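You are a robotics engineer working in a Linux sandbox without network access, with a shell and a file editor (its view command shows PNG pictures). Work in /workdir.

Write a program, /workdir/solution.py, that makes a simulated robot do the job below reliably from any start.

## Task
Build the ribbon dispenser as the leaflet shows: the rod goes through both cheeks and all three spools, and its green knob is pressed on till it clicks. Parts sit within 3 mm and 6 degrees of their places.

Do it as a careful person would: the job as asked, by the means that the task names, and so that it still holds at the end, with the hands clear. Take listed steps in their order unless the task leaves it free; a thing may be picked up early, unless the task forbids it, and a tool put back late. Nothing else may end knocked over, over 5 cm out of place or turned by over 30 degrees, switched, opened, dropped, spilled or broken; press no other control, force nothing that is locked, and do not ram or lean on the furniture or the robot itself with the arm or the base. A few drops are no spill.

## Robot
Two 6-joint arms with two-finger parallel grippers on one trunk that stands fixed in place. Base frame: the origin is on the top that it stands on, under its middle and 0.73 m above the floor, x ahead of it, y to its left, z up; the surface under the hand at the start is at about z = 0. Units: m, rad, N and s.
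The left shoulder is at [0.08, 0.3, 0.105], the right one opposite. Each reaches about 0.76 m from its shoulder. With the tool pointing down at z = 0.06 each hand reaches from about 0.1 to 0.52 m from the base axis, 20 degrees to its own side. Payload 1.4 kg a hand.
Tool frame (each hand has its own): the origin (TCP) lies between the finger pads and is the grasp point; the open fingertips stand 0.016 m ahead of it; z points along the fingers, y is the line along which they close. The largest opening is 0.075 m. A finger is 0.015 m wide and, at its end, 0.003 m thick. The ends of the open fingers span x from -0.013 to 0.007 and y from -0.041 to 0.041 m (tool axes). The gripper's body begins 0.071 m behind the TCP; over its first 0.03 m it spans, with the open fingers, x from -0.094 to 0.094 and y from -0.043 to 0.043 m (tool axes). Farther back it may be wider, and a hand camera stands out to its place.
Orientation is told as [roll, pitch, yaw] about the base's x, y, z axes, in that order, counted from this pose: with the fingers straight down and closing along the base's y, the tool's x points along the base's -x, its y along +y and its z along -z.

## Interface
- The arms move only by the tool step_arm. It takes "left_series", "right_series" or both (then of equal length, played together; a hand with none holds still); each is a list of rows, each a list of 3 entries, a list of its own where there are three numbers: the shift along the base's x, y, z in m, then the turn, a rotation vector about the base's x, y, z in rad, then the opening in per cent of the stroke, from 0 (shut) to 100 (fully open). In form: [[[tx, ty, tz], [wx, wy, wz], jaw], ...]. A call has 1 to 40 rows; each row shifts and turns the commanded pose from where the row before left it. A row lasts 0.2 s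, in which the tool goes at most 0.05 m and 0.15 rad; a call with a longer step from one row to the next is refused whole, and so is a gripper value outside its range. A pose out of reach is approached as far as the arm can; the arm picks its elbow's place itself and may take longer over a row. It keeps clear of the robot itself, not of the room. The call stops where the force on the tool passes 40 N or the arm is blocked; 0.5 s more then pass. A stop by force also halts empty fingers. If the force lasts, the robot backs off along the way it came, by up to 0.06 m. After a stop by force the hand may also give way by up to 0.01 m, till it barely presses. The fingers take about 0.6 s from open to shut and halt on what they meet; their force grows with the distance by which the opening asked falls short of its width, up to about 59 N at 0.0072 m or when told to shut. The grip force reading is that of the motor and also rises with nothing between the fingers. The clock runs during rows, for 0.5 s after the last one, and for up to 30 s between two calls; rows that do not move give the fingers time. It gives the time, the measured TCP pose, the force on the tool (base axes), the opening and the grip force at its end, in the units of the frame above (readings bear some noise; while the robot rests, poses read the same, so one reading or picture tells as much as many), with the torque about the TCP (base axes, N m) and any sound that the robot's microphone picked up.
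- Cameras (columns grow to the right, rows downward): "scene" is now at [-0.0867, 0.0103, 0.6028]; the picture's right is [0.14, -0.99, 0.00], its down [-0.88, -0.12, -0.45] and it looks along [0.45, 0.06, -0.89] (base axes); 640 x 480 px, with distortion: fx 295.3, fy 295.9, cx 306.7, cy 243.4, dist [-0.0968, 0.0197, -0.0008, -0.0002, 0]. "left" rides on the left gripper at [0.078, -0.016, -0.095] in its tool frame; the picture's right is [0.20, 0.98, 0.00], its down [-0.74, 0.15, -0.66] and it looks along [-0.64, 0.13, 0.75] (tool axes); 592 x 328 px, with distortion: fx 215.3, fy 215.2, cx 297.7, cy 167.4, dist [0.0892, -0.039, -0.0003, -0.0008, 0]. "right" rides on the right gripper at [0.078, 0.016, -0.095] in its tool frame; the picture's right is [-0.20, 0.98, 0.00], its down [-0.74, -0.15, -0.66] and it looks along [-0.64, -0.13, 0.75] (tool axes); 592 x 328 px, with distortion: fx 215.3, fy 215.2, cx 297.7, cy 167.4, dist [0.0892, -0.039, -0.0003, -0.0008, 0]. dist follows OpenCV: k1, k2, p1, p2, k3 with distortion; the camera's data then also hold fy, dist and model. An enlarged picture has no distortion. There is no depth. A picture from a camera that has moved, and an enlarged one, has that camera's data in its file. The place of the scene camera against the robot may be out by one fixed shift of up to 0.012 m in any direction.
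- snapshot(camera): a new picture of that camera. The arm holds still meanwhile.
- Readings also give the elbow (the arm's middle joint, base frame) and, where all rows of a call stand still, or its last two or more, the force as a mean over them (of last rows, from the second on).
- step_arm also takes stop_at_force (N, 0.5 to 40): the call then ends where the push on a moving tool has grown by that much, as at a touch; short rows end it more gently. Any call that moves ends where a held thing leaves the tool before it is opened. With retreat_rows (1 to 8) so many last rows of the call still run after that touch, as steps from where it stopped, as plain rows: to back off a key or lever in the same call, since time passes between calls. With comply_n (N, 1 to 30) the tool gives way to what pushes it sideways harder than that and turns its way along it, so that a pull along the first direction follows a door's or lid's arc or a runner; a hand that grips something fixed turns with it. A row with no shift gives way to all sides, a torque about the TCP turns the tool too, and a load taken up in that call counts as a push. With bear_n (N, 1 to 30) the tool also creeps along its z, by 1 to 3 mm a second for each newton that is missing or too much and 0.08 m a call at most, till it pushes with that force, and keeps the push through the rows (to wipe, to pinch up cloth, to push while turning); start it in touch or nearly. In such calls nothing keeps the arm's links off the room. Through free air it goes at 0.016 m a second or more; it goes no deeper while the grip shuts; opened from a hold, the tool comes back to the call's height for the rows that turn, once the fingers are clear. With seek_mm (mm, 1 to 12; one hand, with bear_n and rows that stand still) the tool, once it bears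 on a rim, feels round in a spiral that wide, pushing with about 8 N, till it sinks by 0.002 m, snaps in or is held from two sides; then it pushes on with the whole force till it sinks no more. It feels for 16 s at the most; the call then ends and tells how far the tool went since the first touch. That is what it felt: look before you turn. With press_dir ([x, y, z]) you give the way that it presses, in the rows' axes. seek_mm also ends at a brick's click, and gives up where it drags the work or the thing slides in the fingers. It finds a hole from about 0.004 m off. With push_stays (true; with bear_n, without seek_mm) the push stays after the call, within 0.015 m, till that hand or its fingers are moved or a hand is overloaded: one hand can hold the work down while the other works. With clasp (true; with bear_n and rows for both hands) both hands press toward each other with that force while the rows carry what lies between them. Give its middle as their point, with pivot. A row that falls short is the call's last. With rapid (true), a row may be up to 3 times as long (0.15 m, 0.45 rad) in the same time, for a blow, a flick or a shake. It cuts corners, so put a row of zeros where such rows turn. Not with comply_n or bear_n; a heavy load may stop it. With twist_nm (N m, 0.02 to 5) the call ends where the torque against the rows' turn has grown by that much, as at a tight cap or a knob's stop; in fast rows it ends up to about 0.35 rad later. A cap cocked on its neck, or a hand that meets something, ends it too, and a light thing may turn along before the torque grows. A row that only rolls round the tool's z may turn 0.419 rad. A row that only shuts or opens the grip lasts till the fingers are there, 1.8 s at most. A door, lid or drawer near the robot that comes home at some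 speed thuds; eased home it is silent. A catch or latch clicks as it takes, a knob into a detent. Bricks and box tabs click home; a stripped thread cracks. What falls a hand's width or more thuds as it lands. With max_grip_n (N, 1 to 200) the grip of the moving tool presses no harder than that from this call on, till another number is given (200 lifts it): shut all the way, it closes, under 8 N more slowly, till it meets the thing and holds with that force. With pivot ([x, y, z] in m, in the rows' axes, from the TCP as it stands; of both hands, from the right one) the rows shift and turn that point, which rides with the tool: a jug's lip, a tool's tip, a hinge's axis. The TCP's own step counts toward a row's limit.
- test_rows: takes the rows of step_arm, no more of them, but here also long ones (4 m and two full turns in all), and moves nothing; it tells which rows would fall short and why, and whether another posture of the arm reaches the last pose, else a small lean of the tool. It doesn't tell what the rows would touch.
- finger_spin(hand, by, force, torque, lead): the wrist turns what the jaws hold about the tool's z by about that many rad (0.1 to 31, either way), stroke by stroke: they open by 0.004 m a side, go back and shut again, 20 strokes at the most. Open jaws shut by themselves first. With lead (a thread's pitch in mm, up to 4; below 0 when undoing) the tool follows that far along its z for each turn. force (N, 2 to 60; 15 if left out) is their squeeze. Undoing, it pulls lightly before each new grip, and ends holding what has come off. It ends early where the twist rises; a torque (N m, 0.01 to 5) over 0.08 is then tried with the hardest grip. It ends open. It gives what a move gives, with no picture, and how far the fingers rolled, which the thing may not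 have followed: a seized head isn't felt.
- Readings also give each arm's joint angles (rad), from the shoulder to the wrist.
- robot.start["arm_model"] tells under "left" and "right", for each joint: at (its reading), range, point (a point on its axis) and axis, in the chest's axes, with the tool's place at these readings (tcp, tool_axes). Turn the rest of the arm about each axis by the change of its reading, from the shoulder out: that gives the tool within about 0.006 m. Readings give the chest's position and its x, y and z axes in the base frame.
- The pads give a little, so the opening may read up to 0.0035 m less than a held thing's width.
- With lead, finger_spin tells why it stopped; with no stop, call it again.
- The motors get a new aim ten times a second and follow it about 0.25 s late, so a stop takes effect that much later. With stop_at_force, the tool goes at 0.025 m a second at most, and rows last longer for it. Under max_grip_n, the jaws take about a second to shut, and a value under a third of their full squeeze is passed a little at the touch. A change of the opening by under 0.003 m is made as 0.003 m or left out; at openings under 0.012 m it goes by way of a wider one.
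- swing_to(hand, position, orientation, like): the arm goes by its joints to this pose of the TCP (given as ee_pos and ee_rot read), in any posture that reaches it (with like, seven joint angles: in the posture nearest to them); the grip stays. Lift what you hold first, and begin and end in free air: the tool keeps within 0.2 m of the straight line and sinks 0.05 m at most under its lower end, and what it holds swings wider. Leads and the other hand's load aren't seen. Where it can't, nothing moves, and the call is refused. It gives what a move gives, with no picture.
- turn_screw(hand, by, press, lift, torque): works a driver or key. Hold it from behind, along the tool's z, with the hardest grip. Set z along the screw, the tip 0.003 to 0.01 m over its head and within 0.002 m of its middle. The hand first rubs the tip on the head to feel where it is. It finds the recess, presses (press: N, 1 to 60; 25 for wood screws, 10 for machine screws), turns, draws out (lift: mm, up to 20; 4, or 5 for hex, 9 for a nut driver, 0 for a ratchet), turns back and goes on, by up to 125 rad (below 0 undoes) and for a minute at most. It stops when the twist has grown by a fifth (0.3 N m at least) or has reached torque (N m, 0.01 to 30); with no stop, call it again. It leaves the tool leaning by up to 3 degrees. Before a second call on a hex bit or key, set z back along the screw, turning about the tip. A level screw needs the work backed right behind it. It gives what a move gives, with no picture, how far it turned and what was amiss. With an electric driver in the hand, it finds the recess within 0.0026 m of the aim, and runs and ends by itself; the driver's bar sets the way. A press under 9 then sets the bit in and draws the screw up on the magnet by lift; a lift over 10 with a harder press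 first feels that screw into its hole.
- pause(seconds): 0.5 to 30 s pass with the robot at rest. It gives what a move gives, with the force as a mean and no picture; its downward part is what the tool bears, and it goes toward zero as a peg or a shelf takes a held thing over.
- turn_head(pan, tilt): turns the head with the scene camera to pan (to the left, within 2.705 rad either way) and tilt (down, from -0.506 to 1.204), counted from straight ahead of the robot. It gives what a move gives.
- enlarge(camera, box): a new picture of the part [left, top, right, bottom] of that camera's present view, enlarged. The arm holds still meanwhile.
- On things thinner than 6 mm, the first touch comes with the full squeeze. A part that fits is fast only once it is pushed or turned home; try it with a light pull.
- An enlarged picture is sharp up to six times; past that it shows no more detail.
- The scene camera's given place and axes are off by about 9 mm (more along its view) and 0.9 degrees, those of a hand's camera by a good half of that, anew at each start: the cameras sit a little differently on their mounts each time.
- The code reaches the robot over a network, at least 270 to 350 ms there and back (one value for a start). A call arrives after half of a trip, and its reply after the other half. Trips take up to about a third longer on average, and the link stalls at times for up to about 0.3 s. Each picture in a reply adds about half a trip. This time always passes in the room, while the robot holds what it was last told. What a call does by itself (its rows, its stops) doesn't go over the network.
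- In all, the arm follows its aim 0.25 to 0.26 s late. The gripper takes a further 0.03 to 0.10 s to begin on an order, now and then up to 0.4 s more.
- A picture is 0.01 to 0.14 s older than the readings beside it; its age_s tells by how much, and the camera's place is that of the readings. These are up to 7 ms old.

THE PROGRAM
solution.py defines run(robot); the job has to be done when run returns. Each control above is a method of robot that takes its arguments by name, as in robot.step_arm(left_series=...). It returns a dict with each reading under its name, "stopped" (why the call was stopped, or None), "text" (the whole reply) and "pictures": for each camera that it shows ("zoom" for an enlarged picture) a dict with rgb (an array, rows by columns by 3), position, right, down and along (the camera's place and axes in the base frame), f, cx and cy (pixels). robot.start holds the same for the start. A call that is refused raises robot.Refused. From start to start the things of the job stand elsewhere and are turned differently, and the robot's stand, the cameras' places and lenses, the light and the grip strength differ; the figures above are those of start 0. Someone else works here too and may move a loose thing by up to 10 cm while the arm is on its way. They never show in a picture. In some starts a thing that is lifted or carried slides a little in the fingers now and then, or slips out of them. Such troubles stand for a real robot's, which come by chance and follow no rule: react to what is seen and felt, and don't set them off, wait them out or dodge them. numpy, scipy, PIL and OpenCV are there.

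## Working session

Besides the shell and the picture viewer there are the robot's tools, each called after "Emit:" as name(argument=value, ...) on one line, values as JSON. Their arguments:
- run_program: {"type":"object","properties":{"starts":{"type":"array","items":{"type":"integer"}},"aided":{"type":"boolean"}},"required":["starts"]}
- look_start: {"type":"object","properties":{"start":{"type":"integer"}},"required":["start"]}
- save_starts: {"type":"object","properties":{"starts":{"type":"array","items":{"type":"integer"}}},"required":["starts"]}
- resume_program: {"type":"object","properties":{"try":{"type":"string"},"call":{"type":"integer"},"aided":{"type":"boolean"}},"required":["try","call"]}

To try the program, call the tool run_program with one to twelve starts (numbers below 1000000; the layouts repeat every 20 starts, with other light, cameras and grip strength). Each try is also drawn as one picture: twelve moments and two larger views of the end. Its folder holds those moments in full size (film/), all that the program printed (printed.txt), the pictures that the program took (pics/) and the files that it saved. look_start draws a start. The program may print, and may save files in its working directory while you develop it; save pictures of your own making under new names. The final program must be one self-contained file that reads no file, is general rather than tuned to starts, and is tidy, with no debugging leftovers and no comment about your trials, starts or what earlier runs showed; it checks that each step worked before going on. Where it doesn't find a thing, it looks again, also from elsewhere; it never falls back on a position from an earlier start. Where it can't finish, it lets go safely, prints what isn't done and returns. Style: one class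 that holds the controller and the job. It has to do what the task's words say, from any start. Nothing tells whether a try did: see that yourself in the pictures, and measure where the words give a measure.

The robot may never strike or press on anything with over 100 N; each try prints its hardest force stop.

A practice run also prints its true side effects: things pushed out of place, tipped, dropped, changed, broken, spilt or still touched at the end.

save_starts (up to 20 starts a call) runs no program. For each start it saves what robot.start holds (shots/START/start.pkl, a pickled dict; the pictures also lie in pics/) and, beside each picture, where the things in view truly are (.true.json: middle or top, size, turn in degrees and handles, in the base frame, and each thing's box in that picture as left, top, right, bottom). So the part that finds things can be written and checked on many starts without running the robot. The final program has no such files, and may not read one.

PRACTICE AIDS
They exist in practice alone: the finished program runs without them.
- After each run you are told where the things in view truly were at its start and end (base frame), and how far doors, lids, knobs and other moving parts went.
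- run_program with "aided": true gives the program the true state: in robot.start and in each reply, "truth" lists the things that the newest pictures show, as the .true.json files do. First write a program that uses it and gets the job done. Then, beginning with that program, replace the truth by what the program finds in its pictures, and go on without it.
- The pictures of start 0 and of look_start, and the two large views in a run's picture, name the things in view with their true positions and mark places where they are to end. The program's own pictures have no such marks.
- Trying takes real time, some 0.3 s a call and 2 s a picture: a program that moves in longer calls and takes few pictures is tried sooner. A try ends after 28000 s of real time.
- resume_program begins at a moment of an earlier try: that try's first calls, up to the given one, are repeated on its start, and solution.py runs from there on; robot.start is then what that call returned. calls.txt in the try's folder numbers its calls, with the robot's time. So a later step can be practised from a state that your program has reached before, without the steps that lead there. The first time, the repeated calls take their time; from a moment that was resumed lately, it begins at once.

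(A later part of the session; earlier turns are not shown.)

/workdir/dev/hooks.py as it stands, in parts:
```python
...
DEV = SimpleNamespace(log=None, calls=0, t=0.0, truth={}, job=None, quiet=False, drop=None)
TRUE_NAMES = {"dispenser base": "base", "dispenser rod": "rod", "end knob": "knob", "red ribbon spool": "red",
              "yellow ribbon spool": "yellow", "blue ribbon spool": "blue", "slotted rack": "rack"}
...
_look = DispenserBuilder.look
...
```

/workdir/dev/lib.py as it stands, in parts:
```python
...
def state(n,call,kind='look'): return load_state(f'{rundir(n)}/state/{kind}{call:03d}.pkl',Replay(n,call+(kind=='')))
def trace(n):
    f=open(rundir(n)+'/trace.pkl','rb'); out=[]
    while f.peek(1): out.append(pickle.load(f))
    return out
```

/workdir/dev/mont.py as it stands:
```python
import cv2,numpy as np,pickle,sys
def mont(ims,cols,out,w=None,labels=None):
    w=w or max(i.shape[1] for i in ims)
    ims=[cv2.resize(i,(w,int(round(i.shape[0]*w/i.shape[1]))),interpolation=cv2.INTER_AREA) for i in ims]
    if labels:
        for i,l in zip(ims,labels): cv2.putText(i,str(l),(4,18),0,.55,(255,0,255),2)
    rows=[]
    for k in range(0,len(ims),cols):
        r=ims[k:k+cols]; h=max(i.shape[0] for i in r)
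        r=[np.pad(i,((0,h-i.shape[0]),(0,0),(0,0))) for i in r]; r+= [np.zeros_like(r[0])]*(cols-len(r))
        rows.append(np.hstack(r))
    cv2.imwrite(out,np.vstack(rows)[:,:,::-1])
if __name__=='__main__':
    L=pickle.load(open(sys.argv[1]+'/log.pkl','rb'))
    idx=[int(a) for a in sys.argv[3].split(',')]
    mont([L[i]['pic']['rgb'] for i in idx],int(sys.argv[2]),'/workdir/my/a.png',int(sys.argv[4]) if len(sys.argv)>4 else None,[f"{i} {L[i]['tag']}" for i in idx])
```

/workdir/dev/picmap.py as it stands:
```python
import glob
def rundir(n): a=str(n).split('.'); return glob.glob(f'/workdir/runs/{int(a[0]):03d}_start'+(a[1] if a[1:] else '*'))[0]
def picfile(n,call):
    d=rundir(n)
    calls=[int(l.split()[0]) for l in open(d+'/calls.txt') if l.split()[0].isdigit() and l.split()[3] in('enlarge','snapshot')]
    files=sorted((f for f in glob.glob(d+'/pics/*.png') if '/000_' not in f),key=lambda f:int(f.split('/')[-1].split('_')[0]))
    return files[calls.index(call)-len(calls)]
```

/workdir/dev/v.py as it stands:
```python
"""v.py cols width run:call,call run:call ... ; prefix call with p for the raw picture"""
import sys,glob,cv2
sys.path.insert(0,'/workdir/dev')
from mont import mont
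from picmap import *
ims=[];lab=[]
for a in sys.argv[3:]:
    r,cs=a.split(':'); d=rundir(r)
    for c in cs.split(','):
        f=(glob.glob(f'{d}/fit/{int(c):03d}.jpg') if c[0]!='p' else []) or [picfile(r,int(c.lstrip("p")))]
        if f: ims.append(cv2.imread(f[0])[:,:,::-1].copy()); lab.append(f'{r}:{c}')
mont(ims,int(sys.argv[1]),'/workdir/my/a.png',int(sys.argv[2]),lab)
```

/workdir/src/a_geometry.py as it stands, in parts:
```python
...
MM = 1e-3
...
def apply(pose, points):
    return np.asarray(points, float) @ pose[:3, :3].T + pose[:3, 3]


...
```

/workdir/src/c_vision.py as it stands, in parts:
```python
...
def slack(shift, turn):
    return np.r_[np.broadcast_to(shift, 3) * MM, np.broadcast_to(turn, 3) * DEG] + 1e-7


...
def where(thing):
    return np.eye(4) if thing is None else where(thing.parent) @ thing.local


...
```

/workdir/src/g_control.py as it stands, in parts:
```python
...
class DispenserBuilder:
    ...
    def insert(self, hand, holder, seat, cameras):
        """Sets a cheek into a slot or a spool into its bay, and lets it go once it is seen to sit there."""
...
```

```bash
cd /workdir && for s in 61 63 64 65 66 68 69 70 73; do echo "== $s"; awk '/CHECKPOINT rod held/{p=1} /CHECKPOINT (knob|trouble)/{p=0} p' runs/032_start$s/log.txt | grep -E "fit |TIP" | sed -E 's/.* rod:([^)]*\)).*/\1/; s/.*TIP (-?[0-9.]+) (\([^)]*\)).*/T\1 |/' | tr '\n' ' ' | sed -E 's/ t[0-9]+//g'; echo; done; python3 dev/v.py 2 640 32.68:286,32.68:287,32.68:300,32.68:301
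```

```text
== 61
92,68,71(-1.5 -0.1 0.3) T92 | 91,66,78(-1.3 -0.2 0.6) T83 | 96,66,79(-0.6 0.6 0.5) T75 | 95,65(-1.0 1.3 0.6) T63 | 78,64(-1.3 1.1 0.6) T54 | 77,67(-1.1 1.8 0.1) T42 | 64,76(-0.6 2.4 0.3) T23 | 71,79(-1.2 2.9 0.2) T11 | 66,68(-0.8 4.0 0.7) T-14 | 66,57(-0.7 4.4 0.0) T-26 | 60,15(-1.7 5.0 0.6) T-57 | 56,50(-1.1 5.3 1.1) T-69 | 37,22(-1.1 5.5 0.6) T-81 | 
== 63
84,57,86(-1.4 0.6 0.3) T92 | 90,64,87(-1.0 0.0 0.1) T83 | 92,66,88(-1.4 0.8 0.2) T75 | 78,72(-1.5 1.3 0.5) T63 | 70,76(-1.4 1.7 -0.1) T54 | 72,83(-0.6 1.5 0.4) T42 | 60,83(-0.7 2.0 0.1) T23 | 66,81(-1.3 2.6 0.2) T11 | 52,76(-1.2 2.3 0.3) T-14 | 64,61(-1.1 3.3 -0.4) T-26 | 51,26(-1.4 3.0 0.4) T-57 | 52,66(-1.3 3.2 0.6) T-69 | 55,23(-1.1 3.5 0.9) T-81 | 
== 64
85,83,88(-0.5 0.5 -0.1) T92 | 89,90,96(-1.0 0.2 0.7) T83 | 85,89,93(-0.8 0.7 0.1) T75 | 87,87(-0.8 0.3 0.7) T63 | 84,88(-1.2 0.3 0.5) T54 | 77,88(-0.9 0.4 0.2) T42 | 81,86(-0.6 0.5 0.1) T23 | 84,86(-1.5 0.4 0.7) T11 | 82,79(-1.5 0.3 0.1) T-14 | 82,76(-1.3 -0.3 0.6) T-26 | 71,25(-2.3 -0.3 1.6) T-57 | 69,10(-2.2 0.2 1.5) T-69 | 59,28(-2.2 0.3 2.5) T-81 | 
== 65
85,88,25(-1.1 0.7 0.6) T92 | 88,90,27(-0.7 0.1 0.7) T83 | 91,87,18(-1.4 1.1 0.8) T75 | 77,88(-1.3 2.1 0.5) T63 | 64,87(-1.3 2.1 0.8) T54 | 69,86(-1.1 3.7 0.5) T42 | 52,79(-0.8 4.6 0.4) T23 | 67,64(-0.8 6.0 0.6) T11 | 48,52(-0.5 7.7 0.2) T-14 | 62,46(-1.3 8.0 0.2) T-26 | 53,8(-1.8 8.9 1.2) T-57 | 55,17(-1.5 9.9 0.8) T-69 | 47,24(-2.4 10.0 1.1) T-81 | 
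== 66
92,91,62(-1.3 0.2 -0.1) T92 | 92,87,53(-0.7 0.2 -0.3) T83 | 95,88,59(-1.0 0.0 0.3) T75 | 95,91(-1.2 0.1 0.6) T63 | 80,89(-1.2 -0.6 0.5) T54 | 95,87(-1.1 0.6 0.1) T42 | 94,87(-1.0 -0.2 0.2) T23 | 94,84(-1.1 -0.2 0.2) T11 | 78,81(-1.4 0.5 -0.1) T-14 | 68,83(-1.3 1.1 0.0) T-26 | 57,34(-1.7 1.2 1.2) T-57 | 49,29(-1.7 2.0 1.1) T-69 | 39,40(-1.9 1.6 1.0) T-81 | 
== 68
91,87,35(-1.2 0.1 -0.0) T92 | 88,88,40(-1.0 0.5 0.0) T83 | 95,89,36(-1.6 0.8 0.7) T75 | 78,87(-1.5 1.3 -0.3) T63 | 70,86(-1.5 2.4 0.7) T54 | 74,84(-1.4 2.7 0.5) T42 | 58,84(-0.9 2.7 -0.1) T23 | 69,77(-1.0 3.9 0.0) T11 | 48,64(-0.9 4.6 -0.1) T-14 | 61,53(-1.2 4.7 -0.0) T-26 | 46,17(-1.6 6.1 0.1) T-57 | 52,45(-1.9 5.0 0.5) T-69 | 36,18(-1.7 6.2 0.3) 
== 69
77,46,71(-0.7 -0.1 0.8) T92 | 81,40,80(-0.8 -0.0 0.9) T83 | 82,40,83(-1.3 -0.2 0.9) T75 | 80,38(-1.0 -0.1 0.4) T63 | 80,40(-0.7 -0.3 0.8) T54 | 76,41(-1.2 0.3 0.4) T42 | 78,45(-1.0 -0.3 0.4) T23 | 73,48(-1.0 0.6 0.5) T11 | 55,39(-1.0 1.0 -0.1) T-14 | 60,32(-1.3 0.9 -0.2) T-26 | 57,8(-1.2 1.0 0.7) T-57 | 52,24(-1.9 1.4 0.2) T-69 | 51,32(-1.4 1.9 1.0) T-81 | 
== 70
88,88,20(-0.7 0.7 0.7) T92 | 90,87,41(-0.7 0.0 0.9) T83 | 92,87,44(-0.7 0.2 0.8) T75 | 77,86(-1.2 1.4 -0.1) T63 | 64,87(-0.8 2.4 0.3) T54 | 69,88(-1.2 2.9 0.2) T42 | 53,83(-1.2 4.5 -0.2) T23 | 68,70(-0.5 5.7 0.1) T11 | 59,52(-0.8 6.8 0.6) T-14 | 64,47(-1.1 7.2 0.3) T-26 | 56,19(-1.3 9.0 0.0) T-57 | 54,40(-1.1 9.8 0.7) T-69 | 48,13(-1.2 9.2 0.2) T-81 | 
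== 73
93,68,82(-1.4 0.6 0.2) T92 | 92,76,80(-1.3 0.8 0.6) T83 | 93,75,69(-1.3 0.8 0.2) T75 | 90,74(-1.3 1.2 0.2) T63 | 65,75(-0.9 1.3 0.5) T54 | 75,79(-1.1 1.7 0.3) T42 | 65,83(-1.6 1.5 -0.2) T23 | 70,81(-1.5 2.1 0.1) T11 | 58,75(-1.2 2.5 -0.1) T-14 | 65,64(-0.7 3.2 -0.1) T-26 | 52,14(-1.9 3.1 0.9) T-57 | 52,30(-2.3 2.8 1.0) T-69 | 31,12(-1.9 3.7 0.5) Traceback (most recent call last):
  File "/workdir/dev/v.py", line 8, in <module>
    r,cs=a.split(':'); d=rundir(r)
    ^^^^
ValueError: too many values to unpack (expected 2)
```

View /workdir/my/a.png

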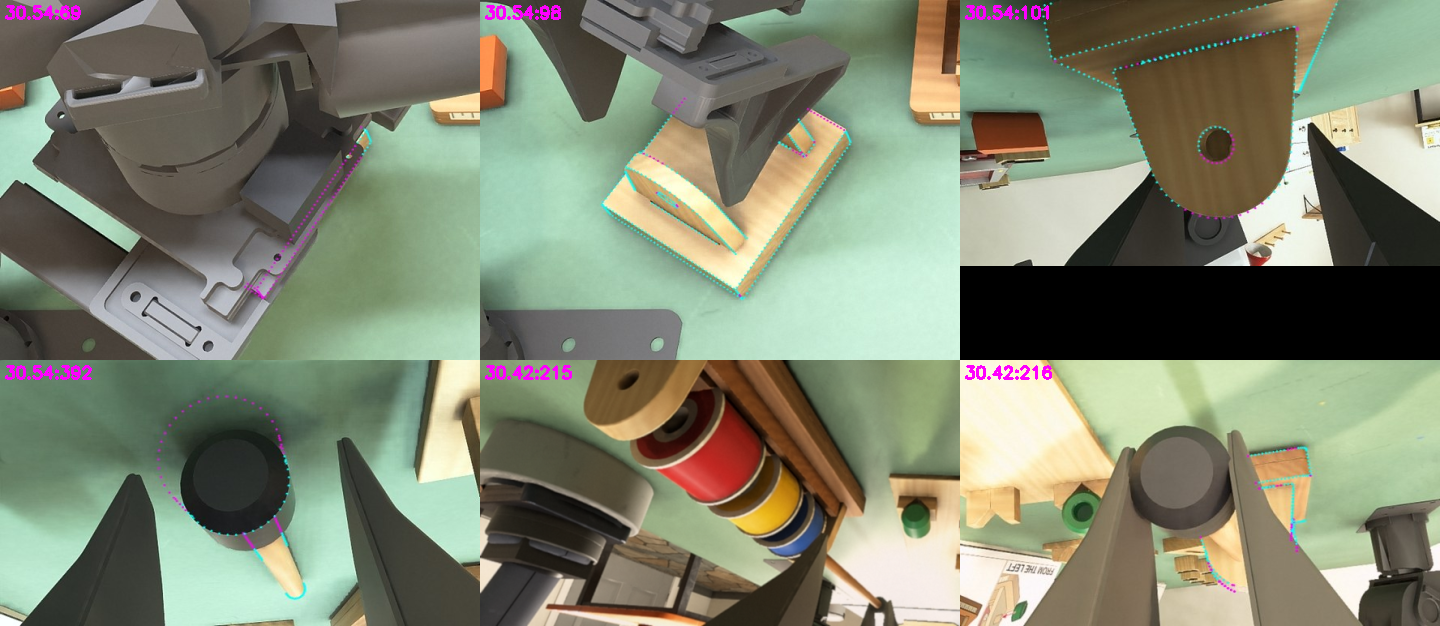

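```bash
cd /workdir && cat dev/v.py dev/lib.py && python3 dev/v.py 3 520 32.68:219,220,221,300,301 32.65:$(grep -A12 "CHECKPOINT rod held" runs/032_start65/log.txt >/dev/null; grep "fit " runs/032_start65/log.txt | grep "rod:91,87,18" | sed -E 's/.*,r([0-9]+) .*/\1/')
```

```text
"""v.py cols width run:call,call run:call ... ; prefix call with p for the raw picture"""
import sys,glob,cv2
sys.path.insert(0,'/workdir/dev')
from mont import mont
from picmap import *
ims=[];lab=[]
for a in sys.argv[3:]:
    r,cs=a.split(':'); d=rundir(r)
    for c in cs.split(','):
        f=(glob.glob(f'{d}/fit/{int(c):03d}.jpg') if c[0]!='p' else []) or [picfile(r,int(c.lstrip("p")))]
        if f: ims.append(cv2.imread(f[0])[:,:,::-1].copy()); lab.append(f'{r}:{c}')
mont(ims,int(sys.argv[1]),'/workdir/my/a.png',int(sys.argv[2]),lab)
import pickle,sys,time,glob,json,os
sys.path.insert(0,'/workdir/dev')
exec(compile(''.join(open(f).read() for f in sorted(glob.glob('/workdir/src/*.py')))+open('/workdir/dev/hooks.py').read(),'all','exec'))
from mont import mont
from picmap import rundir,picfile
def pic(n,call):
    f=picfile(n,call)
    return dict(json.load(open(f[:-3]+'json')),rgb=cv2.imread(f)[:,:,::-1].copy(),call=call)
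class Replay:
    def __init__(s,n,call): s.n,s.call=n,call
    def enlarge(s,camera,box=None):
        s.call+=1; p=pic(s.n,s.call-1); return dict(pictures={'zoom':p,camera:p})
    snapshot=enlarge
def state(n,call,kind='look'): return load_state(f'{rundir(n)}/state/{kind}{call:03d}.pkl',Replay(n,call+(kind=='')))
def trace(n):
    f=open(rundir(n)+'/trace.pkl','rb'); out=[]
    while f.peek(1): out.append(pickle.load(f))
    return out
```

View /workdir/my/a.png

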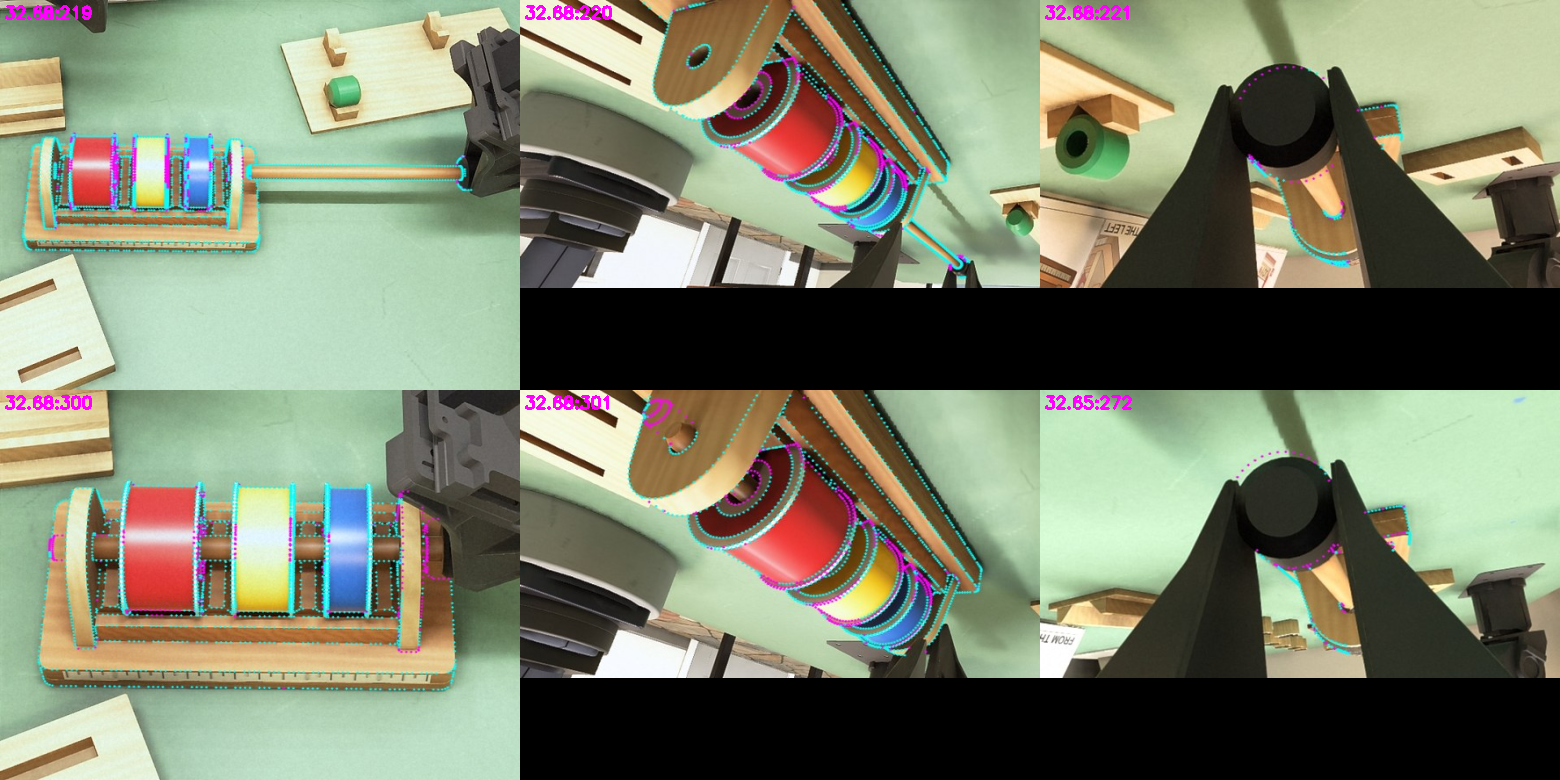

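```bash
cd /workdir && cat > dev/t30.py <<'E'
import sys,re
sys.path.insert(0,'/workdir/dev')
from lib import *
import lib
DEV.log=open('/dev/null','w')
lib.dump_state=lambda *a,**k:None
lib.fit_report=lambda *a:''
sx=float(sys.argv[1])
for s in sys.argv[2:]:
    n='32.'+s; txt=open(rundir(n)+'/log.txt').read()
    txt=txt[txt.index('CHECKPOINT rod held'):]
    txt=re.split('CHECKPOINT (knob|trouble)',txt)[0]
    fits=re.findall(r'fit s(\d+),l\d+ .* rod:[^(]*\((\S+) (\S+) ([^ )]+)',txt)
    tr={c:r for c,_,_,r in trace(n)}
    prev=None; out=[]
    for c,*_ in fits:
        job=state(n,int(c)); rod=job.things['rod']
        if prev is not None: rod.local=rod.expected=prev
        rod.slack=slack((sx,0.5,0.5),(0,0.7,0.2))
        flag=''
        try: lib._look(job,*job.extra[0])
        except RuntimeError as e: flag='!'
        prev=rod.local
        t=[t for t in tr[int(c)]['truth'] if t['name']=='dispenser rod'][0]
        d=(apply(where(rod),np.array([-76,0,0])*MM)-t['centre'])/MM
        out.append('%.1f/%d%s'%(d[1],100*rod.seen,flag))
    print(s,*out,flush=True)
E
export OMP_NUM_THREADS=1; (timeout 560 python3 dev/t30.py 0.6 61 63 64 65 66 68 69 70 73 > my/o1.txt 2>&1 &) ; timeout 560 python3 dev/t30.py 1.2 61 63 64 65 66 68 69 70 73 > my/o2.txt 2>&1; cat my/o1.txt my/o2.txt
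```

```text
61 0.8/82 0.3/81 0.3/83 0.5/88 0.3/87 0.3/87 0.5/85 -0.3/68 -0.0/79 0.2/80
63 0.4/84 0.8/86 0.1/86 0.5/85 0.9/85 0.2/84 0.7/83 0.1/57 -0.3/63 0.1/65
64 -0.1/89 -0.1/88 -0.4/86 0.1/86 -0.0/86 0.3/81 -0.3/79 -0.2/63 0.0/64 0.2/55
65 1.1/91 0.2/90 0.8/87 0.4/86 0.8/84 0.8/83 0.5/70 1.0/50 1.8/79 2.5/63
66 0.6/93 0.5/88 0.9/91 -0.2/91 -0.1/90 -0.1/87 0.3/86 -0.0/67 0.6/53 -0.3/49
68 2.8/81 0.9/92 0.9/88 0.5/87 0.5/86 0.2/80 -0.0/83 0.8/58 -0.5/72 -0.5/78
69 -0.0/59 -0.1/64 0.2/59 -0.3/66 0.4/62 -0.3/62 -1.1/57 -0.4/57 -0.0/52 0.3/60
70 0.2/90 0.7/89 0.1/89 0.5/88 0.7/89 1.0/82 0.3/78 1.1/67 2.0/80 0.2/84
73 0.7/84 0.4/85 0.6/86 0.1/86 0.4/87 0.1/80 0.7/83 -0.2/58 -0.3/57 0.2/53
61 0.8/83 0.2/81 0.3/84 0.5/88 0.3/87 0.3/89 0.5/85 -0.1/65 -1.5/77 0.3/79
63 0.3/84 0.7/85 0.0/86 0.5/86 0.8/84 0.2/84 0.7/83 -1.0/56 -0.5/68 0.1/64
64 -0.1/89 -0.2/88 -0.4/86 0.1/86 -0.1/86 0.3/81 -0.3/79 -0.1/65 -0.1/66 0.2/54
65 1.0/91 0.2/90 0.6/88 0.4/86 0.7/84 0.8/82 0.5/71 0.7/70 1.8/80 2.5/63
66 0.7/93 0.6/87 0.9/91 -0.2/91 -0.1/90 -0.1/87 0.3/86 -0.0/67 -0.1/59 -0.3/49
68 0.2/91 0.8/92 0.9/88 0.5/87 0.5/86 0.2/80 -0.0/83 0.8/58 -0.5/72 -0.5/77
69 0.0/59 -0.1/63 0.2/60 -0.3/66 0.2/62 -0.3/61 -1.2/57 -0.3/58 0.0/50 0.3/59
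70 0.1/90 0.7/89 0.0/89 0.5/88 0.7/90 -0.2/88 0.3/77 0.9/70 2.0/81 0.2/82
73 0.7/84 0.4/84 0.6/86 0.1/86 0.4/87 0.1/81 0.7/83 -0.3/58 0.0/55 0.2/53
```

```bash
cd /workdir && sed -E 's/ (red|yellow|blue):[^)]*\)//g; s/ +/ /g' runs/032_start64/log.txt | awk '/CHECKPOINT knob$/{p=1} p' | grep -vE "sag \(|lock " | cut -c1-200 | grep -v "test " | head -40; sed -E 's/ (red|yellow|blue):[^)]*\)//g; s/ +/ /g' runs/032_start63/log.txt | awk '/CHECKPOINT knob$/{p=1} p' | grep -vE "sag \(|lock " | cut -c1-200 | head -20
```

```text
[353 551] CHECKPOINT knob
[354 556] step 24 l [212.2 410.3 130.7] F[1.2 0.3 0.4] g74.7/0 r [ 214.8 -406.7 127. ] F[ 0. 1.1 -0.8] g30.7/0 
[401 556] station knob right None [330. 50. 12.] [ 0.34 -0.94 0. ] [2.24 2.29 2.31 2.34 2.34 2.63]
[401 556] carry knob right 0.5410986900469419 grip 1 0.044
[402 579] step 10 r [ 275.7 -185.7 81.4] F[ 0. -0.1 1.6] g75.0/0 
[403 581] step 6 r [ 274.4 -184.9 77.9] F[0.5 0.4 0. ] g75.0/0 
[405 581] fit s404,r405 rod rest:97,99(-0.8 0.3 -0.0 y0.3) knob:45,74(-0.3 -0.6 -0.7)
[405 581] hand right (1.7 1.6 -4.4 | -0.7 -0.1 0.4) error (0.4 2.6 0.9 | 0.1 -2.3 0.4) [0.463, 0.101, 1.913, 1.155, 1.557, 0.117] 8.0
[406 586] step 9 r [ 272.4 -186.3 36.9] F[0.8 1.1 0.9] g44.0/0 
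[407 586] fit r407 rod rest:98(-0.6 0.1 0.0 y0.1) knob:71(0.6 -0.5 -0.1)
[407 586] hand right (-0.3 0.3 -0.0 | 0.1 0.1 0.1) error (0.6 3.1 0.9 | 0.2 -2.2 0.4) [0.461, 0.134, 2.044, 0.99, 1.559, 0.124] 3.8
[408 590] step 6 r [ 272.1 -187.4 34.7] F[ 0. -1.3 0.2] g44.0/0 
[409 591] step 1 r [ 272.7 -187.3 34.5] F[0.7 0.3 0.3] g25.0/0 
[410 593] step 8 r [ 273.5 -187.5 32.6] F[ 0.5 -0.1 0.5] g25.0/0 
[411 595] step 1 {'max_grip_n': 200} r [ 273.2 -187.4 32.5] F[0.4 0.8 1.7] g21.5/50 
[412 596] step 5 r [ 272.8 -186.6 50.1] F[ 2. 0.6 -0.4] g21.5/50 
[413 602] step 22 r [333. 45.1 51.6] F[2.5 2.5 1.2] g21.5/50 
[414 604] step 7 r [332.5 44.9 44.7] F[-0.9 -1.2 -0.2] g21.5/50 
[415 606] step 6 r [332. 44.3 29.9] F[-0.3 0.1 0.1] g21.5/50 
[416 608] step 2 r [331.7 44.3 27.5] F[ 0.3 -0.3 0.3] g21.5/50 
[417 609] step 1 r [331.6 44.3 27.4] F[ 0.6 2. -0.4] g21.5/51 
[418 610] step 1 r [331.5 44.4 27.3] F[-0.8 0.1 0.7] g29.5/0 
[419 612] step 4 r [332.3 44.2 68.6] F[-0.5 -0.4 -1.3] g29.5/0 
[420 617] step 20 r [ 211.5 -408.9 129.7] F[ 3.5 -0.1 1.6] g29.5/0 
[421 617] fit s421 base:87(-1.5 -0.3 -0.5 y-0.2) rod:73(-1.6 0.3 -0.1) c1:91(-1.3 -0.1 0.1 y-0.1) c2:85(-1.8 -0.4 0.1 y-0.3)
[422 617] fit s422 rod rest:99(-0.8 0.1 -0.0 y0.3)
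[423 617] fit s423 knob:71(9.6 1.0 -16.9)
[424 617] fit s424 rack:74(-1.4 -0.4 -0.4 y0.3)
[425 617] fit s425 spool rest:71
[427 617] TROUBLE RuntimeError('the knob is out of reach') 
[427 617] CHECKPOINT trouble
[428 617] fit s428 base:87(-1.5 -0.3 -0.5 y-0.2) rod:73(-1.7 0.3 -0.0) c1:92(-1.3 -0.1 0.1 y-0.1) c2:85(-1.8 -0.4 0.1 y-0.3)
[429 617] fit s429 rod rest:99(-0.8 0.1 -0.0 y0.3)
[430 617] fit s430 knob:68(9.3 1.0 -16.6)
[431 617] fit s431 rack:74(-1.4 -0.3 -0.4 y0.3)
[432 617] fit s432 spool rest:72
[433 617] CHECKPOINT knob
[434 617] TROUBLE RuntimeError('the knob is out of reach') 
[434 617] CHECKPOINT trouble
[435 617] fit s435 base:89(-1.5 -0.3 -0.5 y-0.2) rod:72(-1.6 0.3 -0.1) c1:90(-1.3 -0.2 0.1 y-0.1) c2:85(-1.8 -0.4 0.1 y-0.3)
[285 485] CHECKPOINT knob
[286 485] test left hand would fall short: row 5, 6, 7 (row 5: the arm would meet the other arm; short by 0.01 m and 0.035 rad; no clear posture reaches the last pose from here; it does with the tool 
[287 485] carry knob left 0.6013435748286315 grip 0 0.046
[288 491] step 24 r [ 213.6 -406.8 130.2] F[-0.3 -0.3 -0.1] g30.5/0 
[289 494] step 10 l [328.1 -97.4 82.4] F[ 2. -2.7 1. ] g74.6/0 
[290 496] step 6 l [326.2 -97.5 79.1] F[ 0.9 -1.3 1.4] g74.6/0 
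[292 496] fit s291,l292 rod rest:97,91(-0.4 0.5 0.0 y0.1) knob:38,55(-0.2 -0.0 0.6)
[292 496] hand left (-0.8 1.5 -2.3 | 0.6 -0.2 -0.1) error (-6.8 1.6 1.5 | -1.6 2.6 4.7) [0.941, 0.461, 1.494, 0.642, 1.333, -0.476] 7.4
[293 502] step 9 l [328.1 -99. 36.1] F[-1.9 1.7 0.3] g45.6/0 
[294 502] fit l294 rod rest:82(0.3 0.7 0.0 y0.1) knob:31(0.3 -0.0 0.2)
[294 502] hand left (-1.1 -0.3 -0.2 | 0.0 -0.3 -0.2) error (-7.8 1.2 1.4 | -1.6 2.3 4.4) [0.937, 0.501, 1.613, 0.475, 1.333, -0.461] 3.8
[295 504] step 6 l [329.4 -97.6 32.3] F[-1.7 1.8 -0.6] g45.6/0 
[296 506] step 1 l [329.5 -97.4 32.5] F[-1.2 1.1 0.6] g31.0/26 
[297 508] step 8 l [329.7 -97.3 32.3] F[-1. 0.7 -0.5] g31.0/27 
[298 510] step 1 {'max_grip_n': 200} l [329.5 -97.5 32.4] F[-0.6 1.8 -0.4] g30.7/51 
[298 510] TROUBLE RuntimeError('the fingers missed the knob') 
[298 510] CHECKPOINT trouble
[299 511] step 2 l [328.6 -98.1 33.6] F[-1. 0.9 -0.3] g30.7/50 
[300 513] step 1 l [329.1 -97.7 33.4] F[-0.2 0. -0.9] g38.8/0 
[301 514] step 4 l [328. -97.5 76.7] F[ 1.3 -0.4 -1.5] g38.8/0 
```

```bash
cd /workdir && cat src/d_find.py; sed -E 's/ (red|yellow|blue):[^)]*\)//g; s/ +/ /g' runs/032_start67/log.txt | awk '/CHECKPOINT cheek 1$/{p=1} p' | grep -vE "sag \(|lock |test |rod rest|spool rest" | cut -c1-170 | head -64
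```

```text
# ---------------------------------------------------------------- finding things on the table

CELL = 4 * MM
MAP_LOW, MAP_HIGH = np.array([-0.08, -0.6]), np.array([0.6, 0.56])


def table_cells(height):
    """A grid of points over the table, with rows along x and columns along y."""
    xs, ys = (np.arange(low, high, CELL) for low, high in zip(MAP_LOW, MAP_HIGH))
    return grid(xs, ys, [height]).reshape(len(xs), len(ys), 3)


def table_map(view, image, height):
    """An image of the view resampled onto the table's grid."""
    pixels = project(view, table_cells(height)).astype(np.float32)
    return cv2.remap(np.ascontiguousarray(image), pixels[..., 0], pixels[..., 1], cv2.INTER_LINEAR)


def table_room(view):
    """For each cell of the table's grid, how far it is from anything that is not bare table."""
    bare = table_map(view, layer(view, 0.7)[1][..., COLOURS.index("table")], 0.0) > 0.3
    return cv2.distanceTransform(cv2.medianBlur(bare.astype(np.uint8), 3), cv2.DIST_L2, 5) * CELL


def peaks(heat, least, apart, count):
    """The cells of a map's peaks, the highest first."""
    heat = heat.copy()
    for _ in range(count):
        cell = np.unravel_index(heat.argmax(), heat.shape)
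        if heat[cell] > least:
            yield cell
        cv2.circle(heat, (int(cell[1]), int(cell[0])), apart, 0, -1)


def board_guesses(view, name):
    """Likely poses of a wooden board: rectangles of its size that are not table, with table round them."""
    tone, like = layer(view, 0.7)
    wood, table = like[..., COLOURS.index("wood")], like[..., COLOURS.index("table")]
    if name == "base":
        wood = wood * (0.6 + 0.4 * ramp(tone[..., 1], 0.33, 0.45))
    on_it = {"rod rest": ["green"], "rack": []}.get(name, list(SPOOLS))
    filled = np.max([wood] + [like[..., COLOURS.index(colour)] for colour in on_it], 0)
    filled, table = (table_map(view, image, 0.012) for image in (filled, table))
    half = np.array(BOARDS[name]) * MM
    offsets = np.stack(np.meshgrid(*[np.arange(-33, 34) * CELL] * 2, indexing="ij"), -1)
    yaws = np.arange(0, 180, 7.5) * DEG
    scores = []
    for yaw in yaws:
        beyond = (np.abs(offsets @ rot(Z * yaw)[:2, :2]) - half).max(-1)
        inner, rim = (mask / mask.sum() for mask in (beyond < 0, (beyond > 0.005) & (beyond < 0.02)))
        scores.append(cv2.filter2D(filled, -1, inner) ** 2 * cv2.filter2D(table, -1, rim))
    best, which = np.max(scores, 0), np.argmax(scores, 0)
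    return [frame([*(MAP_LOW + CELL * np.array(cell)), 0], rot(Z * yaws[which[cell]])) for cell in peaks(best, 0.08, 12, 5)]


def part_guesses(view, before, name, last, scene):
    """Likely places of a loose part: where its colour has newly turned up, the nearer to its last place the better."""
    colour, size = {"rod": ("black", 24), "knob": ("green", 24)}.get(name, ("wood" if name in CHEEKS else name, 54))
    tone, like = layer(view, 0.7)
    fresh, cells, eye = like[..., COLOURS.index(colour)], table_cells(0.02), where(view.camera)[:3, 3]
    if before.camera is view.camera:
        fresh = fresh * ramp(contrast(tone - layer(before, 0.7)[0]), 0.1, 0.3)
    if before.camera is view.camera or colour != "wood":
        scene = [thing for thing in scene if thing.name not in BOARDS]
    covered = cast(eye, unit(cells - eye).reshape(-1, 3), scene)[0] < 2
    fresh = table_map(view, fresh, 0.02) * ~covered.reshape(cells.shape[:2])
    heat = cv2.GaussianBlur(fresh, (0, 0), size * MM / 3 / CELL) / (1 + np.square((cells - last)[..., :2] / 0.15).sum(-1))
    return [cells[cell] for cell in peaks(heat, 0.02, 9, 6)]


def resting_turns(name):
    """The ways in which a loose part can lie."""
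    if name in CHEEKS:
        ways = [(Y * 90, 360, 15), (X * 102, 360, 15), (X * 0, 180, 15)]
    elif name in SPOOLS:
        ways = [(Y * 0, 180, 15), (Y * 30, 360, 30), (Y * 60, 360, 45), (Y * 90, 1, 1)]
    elif name == "knob":
        ways = [(Y * 0, 360, 20), (Y * 90, 1, 1), (Y * -90, 1, 1)]
    else:
        ways = [(Y * -2.6, 360, 2)]
    return [rot(Z * yaw * DEG) @ rot(lean * DEG) for lean, most, step in ways for yaw in range(0, most, step)]


def ground(thing, eye, scene, pitches=(0,)):
    """Slides and pitches a thing along the lines of sight to where it rests lowest on the table or on other things."""
    sight, others, rests = thing.local[:3, 3] - eye, [other for other in scene if other is not thing], []
    for pitch in pitches:
        pose = nudge(thing.local, np.r_[0, 0, 0, unit(np.cross(sight, thing.local[:3, 0])) * pitch * DEG])
        points = apply(pose, thing.shape.edges[::3, :3])
        for rise in np.arange(0, 60, 1.5) * MM - points[:, 2].min():
            shift = sight * rise / sight[2]
            overlap = max(-clearance(points + shift, others), 0)
            rests.append((points[:, 2].mean() + rise + 1.5 * overlap ** 2 / MM, nudge(pose, np.r_[shift, 0, 0, 0])))
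            if overlap < MM:
                break
    thing.local = thing.expected = min(rests, key=lambda rest: rest[0])[1]


def fit_quality(view, thing, scene):
    """How surely a fitted part is there; not at all if it only covers another part of its shape."""
    eye = where(view.camera)[:3, 3]
    twins = [other for other in scene if other is not thing and {other.name, thing.name} == set(CHEEKS)]
    sights = [unit(apply(where(part), [0 * Z, -0.03 * Z]) - eye) for part in (thing, *twins)]
    return thing.seen * thing.count / (thing.count + 15) * all(np.abs(sights[0] - sight).max() > 0.01 for sight in sights[1:])


def fit_loose(view, thing, scene, spot):
    """Tries a loose part round a spot in all ways in which it can lie; gives the best fit's quality and pose."""
    camera, starts, fits, long = where(view.camera), [], [], thing.name == "rod"
    scale = view.focal[0] / apply(inverse(camera), spot)[2]
    shifts = grid(*[np.linspace(-1, 1, 33) * (24, 12)[long] * MM] * 2)
    for backdrop in ("other", "wood"):
        matches = []
        for turn in resting_turns(thing.name):
            attach(thing, None, frame(spot, turn), TUMBLED)
            edges = weighted(visible_edges(view, [thing], [thing], 3 * MM * scale, 200, 0.4))
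            edges.sides[edges.sides == 0] = COLOURS.index(backdrop)
            scores = edge_score(view, edges.pixels + scale * shifts[:, None], edges, 1.5)
            matches.append((scores.max(), frame(spot + camera[:3, :2] @ shifts[scores.argmax()], turn)))
        for _ in range(10):
            starts.append(max(matches, key=lambda match: match[0])[1])
            matches = [match for match in matches if np.linalg.norm(twist_to(match[1], starts[-1])[3:]) > 7 * DEG]
    for seed, start in enumerate(starts + [None] * 8):
        thing.local = start if start is not None else sorted(fits, key=lambda fit: -fit[0])[2 * (seed % 2)][1]
        ground(thing, camera[:3, 3], scene, np.arange(-16, 17, 2) if long and start is None else (0,))
        search([view], [thing], scene, thing, TUMBLED / (1, 3)[long], (7, 5, 3) if long else (12, 7, 4), seed)
        for _ in range(2):
            ground(thing, camera[:3, 3], scene, np.arange(-6, 7, 2) if long else (0,))
            refine([view], [thing], scene, free=[thing])
        fits.append((fit_quality(view, thing, scene), thing.local))
    note("   loose", thing.name, np.array([fit[0] for fit in fits]))
    quality, thing.local = max(fits, key=lambda fit: fit[0])
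    ground(thing, camera[:3, 3], scene, np.arange(-10, 11) if long else (0,))
    return quality, thing.local
[36 48] CHECKPOINT cheek 1
[38 48] carry cheek 1 left 0.22335140544294166 grip 2 0.03
[39 58] step 17 l [122. 136.5 111.5] F[ 0.5 -1.3 2.2] g75.0/0 
[40 60] step 6 l [121.9 136.6 110.4] F[ 0.3 -0.9 1. ] g75.0/0 
[42 60] BLIND fit s41 rack:0(-1.3 0.3 -0.5 y-0.4) c1:-(-1.4 0.2 0.1 y-0.4) c2:-(-1.2 0.4 0.1 y-0.4)
[42 60] fit l42 rack:92(-1.5 0.7 -0.5 y1.1) c1:76(-1.8 0.0 0.1 y1.0) c2:92(-1.0 1.6 -0.0 y1.3)
[42 60] hand left (1.9 -2.4 -1.5 | 1.0 -1.2 -3.5) error (1.9 -2.4 -1.5 | 1.0 -1.2 -3.5) [1.325, -0.232, 2.087, 1.285, 1.564, -0.513] 8.0
[43 65] step 9 l [119.2 138.5 64.2] F[ 0. -0.3 1. ] g30.2/0 
[44 65] fit l44 rack:90(-1.9 0.7 -0.5 y1.2) c1:85(-2.0 0.1 -0.0 y1.2) c2:85(-1.7 1.5 0.0 y0.9)
[44 65] hand left (0.7 -0.0 0.7 | 0.1 -0.2 -0.0) error (2.5 -1.5 -0.9 | 1.1 -1.4 -3.5) [1.307, -0.223, 2.262, 1.087, 1.546, -0.452] 4.0
[45 68] step 6 l [117.9 138.3 62.5] F[ 0.7 -0.3 0.4] g30.2/0 
[46 70] step 1 {'max_grip_n': 40} l [117.8 138.2 62.6] F[0.1 0.1 0.4] g7.7/44 
[47 72] step 5 l [117.6 139.8 80.5] F[ 0.5 0.3 -1. ] g7.7/44 
[48 78] step 24 l [239.8 77.3 112. ] F[-0.2 -0.4 1.6] g7.7/1 
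[49 78] step 18 r [ 208.7 -412.9 134.2] F[1.3 0.2 1.1] g75.0/0 STOP stopped in row 1 (left hand): the held thing left the tool; the commanded pose is now the measured one
[49 78] TROUBLE RuntimeError('the right hand did not get to its place') 
[49 78] CHECKPOINT trouble
[50 80] step 1 l [238. 76.9 109.1] F[-1.5 1.3 -0.2] g0.0/42 
[51 81] step 1 l [238.3 77.7 109. ] F[ 0.2 0.6 -0.8] g8.0/0 
[52 82] step 4 l [237.4 78.4 152.7] F[-1.8 1.3 -2.3] g8.0/0 
[53 86] step 13 l [207.3 409.1 132.5] F[2. 1. 1.6] g8.0/0 
[54 86] fit s54 base:90(-1.4 0.0 -0.5 y-0.4)
[56 86] fit s56 rack:82(-2.0 -0.4 -0.5 y0.0) c2:88(-2.0 -0.4 0.1 y0.0)
[60 86] seats cheek 1 [np.float64(0.05), np.float64(0.06)]
[61 86] loose cheek 1 [0.18 0.18 0.19 0.15 0.13 0.36 0.32 0.21 0.09 0.12 0.26 0.16 0.27 0.18 0.34 0.23 0.35 0.29 0.14 0.18 0.7 0.32 0.73 0.7 0.73 0.73 0.73 0.73]
[61 86] fit s61 c1:80(-1.6 -0.6 0.2 y0.2 t101) 0.7334195096958431
[61 86] FOUND cheek 1 scene 0.7 None [198.25 75.34 20.69] [-0.64 0.75 -0.17] (-1.6 -0.6 0.2 y0.2 t101)
[63 86] base [ 0.24 0.01 -1.66] [ 0.22 -0.05 -1.57] left 1.5077341268269162 [ 0.22 -0.05 0.08]
[64 108] step 28 l [237.4 15.2 94.7] F[ 0. -0.1 0.8] g75.0/0 
[65 110] step 6 l [235.7 15. 91.3] F[ 0.7 0. -0.3] g75.0/0 
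[67 110] fit s66,l67 base:83,96(-1.3 -0.0 -0.5 y-0.4)
[67 110] hand left (3.9 3.6 2.7 | -0.6 -0.2 -1.7) error (2.8 0.3 -1.2 | 0.8 -1.7 -4.7) [1.0, 0.175, 1.756, 0.986, 1.388, -0.597] 8.0
[68 115] step 10 l [232.6 10.6 42.6] F[ 0.3 -1. 0.6] g75.0/0 
[69 115] fit l69 base:86(-1.6 -0.1 -0.5 y-0.4)
[69 115] hand left (0.5 0.2 0.4 | -0.1 -0.0 0.0) error (3.2 0.7 -0.9 | 0.7 -1.7 -4.7) [1.014, 0.225, 1.89, 0.801, 1.396, -0.548] 4.0
[70 118] step 6 l [232.2 10.4 39.8] F[-0.4 -0.4 -0.1] g75.0/0 
[71 119] step 1 {'max_grip_n': 40} l [232.1 10.6 39.5] F[-0.2 -0.2 1. ] g54.0/37 
[72 128] step 40 l [205.9 -63.7 115.4] F[ 0.6 -5. -0.6] g54.0/36 
[73 129] step 1 l [215.2 -55.2 114.2] F[ 1.4 -2.2 0.2] g54.0/36 
[74 133] step 14 l [215.7 -53. 40.7] F[ 0.4 -3.3 -0.3] g54.0/32 
[75 135] step 2 l [215.2 -53.5 40.6] F[ 0.6 0.6 -0.9] g54.0/32 
[76 136] step 1 l [215.1 -53.5 40.6] F[-0.1 0.7 -0.5] g62.0/0 
[77 138] step 4 l [214.5 -52.9 82.9] F[-1. 1.8 -1.7] g62.0/0 
[78 142] step 19 l [211. 406.3 131.3] F[1.2 0.4 1.2] g62.0/0 
[79 142] fit s79 base:97(-1.7 0.4 -0.5 y-0.4)
[81 142] fit s81 rack:83(-1.9 -0.4 -0.5 y-0.0) c2:90(-1.9 -0.4 0.1 y0.0)
[82 142] BLIND fit s82 c1:24(-11.4 0.9 -8.9 y7.0 t103)
[84 142] CHECKPOINT cheek 1
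[85 142] TROUBLE RuntimeError('the cheek 1 is out of reach') 
[85 142] CHECKPOINT trouble
[86 142] fit s86 base:98(-1.6 0.4 -0.5 y-0.4)
[88 142] fit s88 rack:82(-2.1 -0.4 -0.5 y0.0) c2:92(-2.0 -0.4 0.1 y0.0)
[89 142] BLIND fit s89 c1:23(-7.9 1.1 -9.5 y5.7 t103)
[91 142] CHECKPOINT cheek 1
[92 142] TROUBLE RuntimeError('the cheek 1 is out of reach') 
[92 142] CHECKPOINT trouble
[93 142] fit s93 base:98(-1.6 0.4 -0.5 y-0.4)
[95 142] fit s95 rack:83(-1.9 -0.4 -0.5 y-0.0) c2:91(-1.9 -0.4 0.1 y0.0)
[96 142] BLIND fit s96 c1:27(-7.4 1.7 -10.0 y6.0 t103)
[98 142] CHECKPOINT cheek 1
[99 142] TROUBLE RuntimeError('the cheek 1 is out of reach') 
[99 142] CHECKPOINT trouble
[100 142] fit s100 base:98(-1.6 0.4 -0.5 y-0.4)
[102 142] fit s102 rack:83(-2.0 -0.4 -0.5 y0.0) c2:90(-2.0 -0.4 0.1 y0.0)
```

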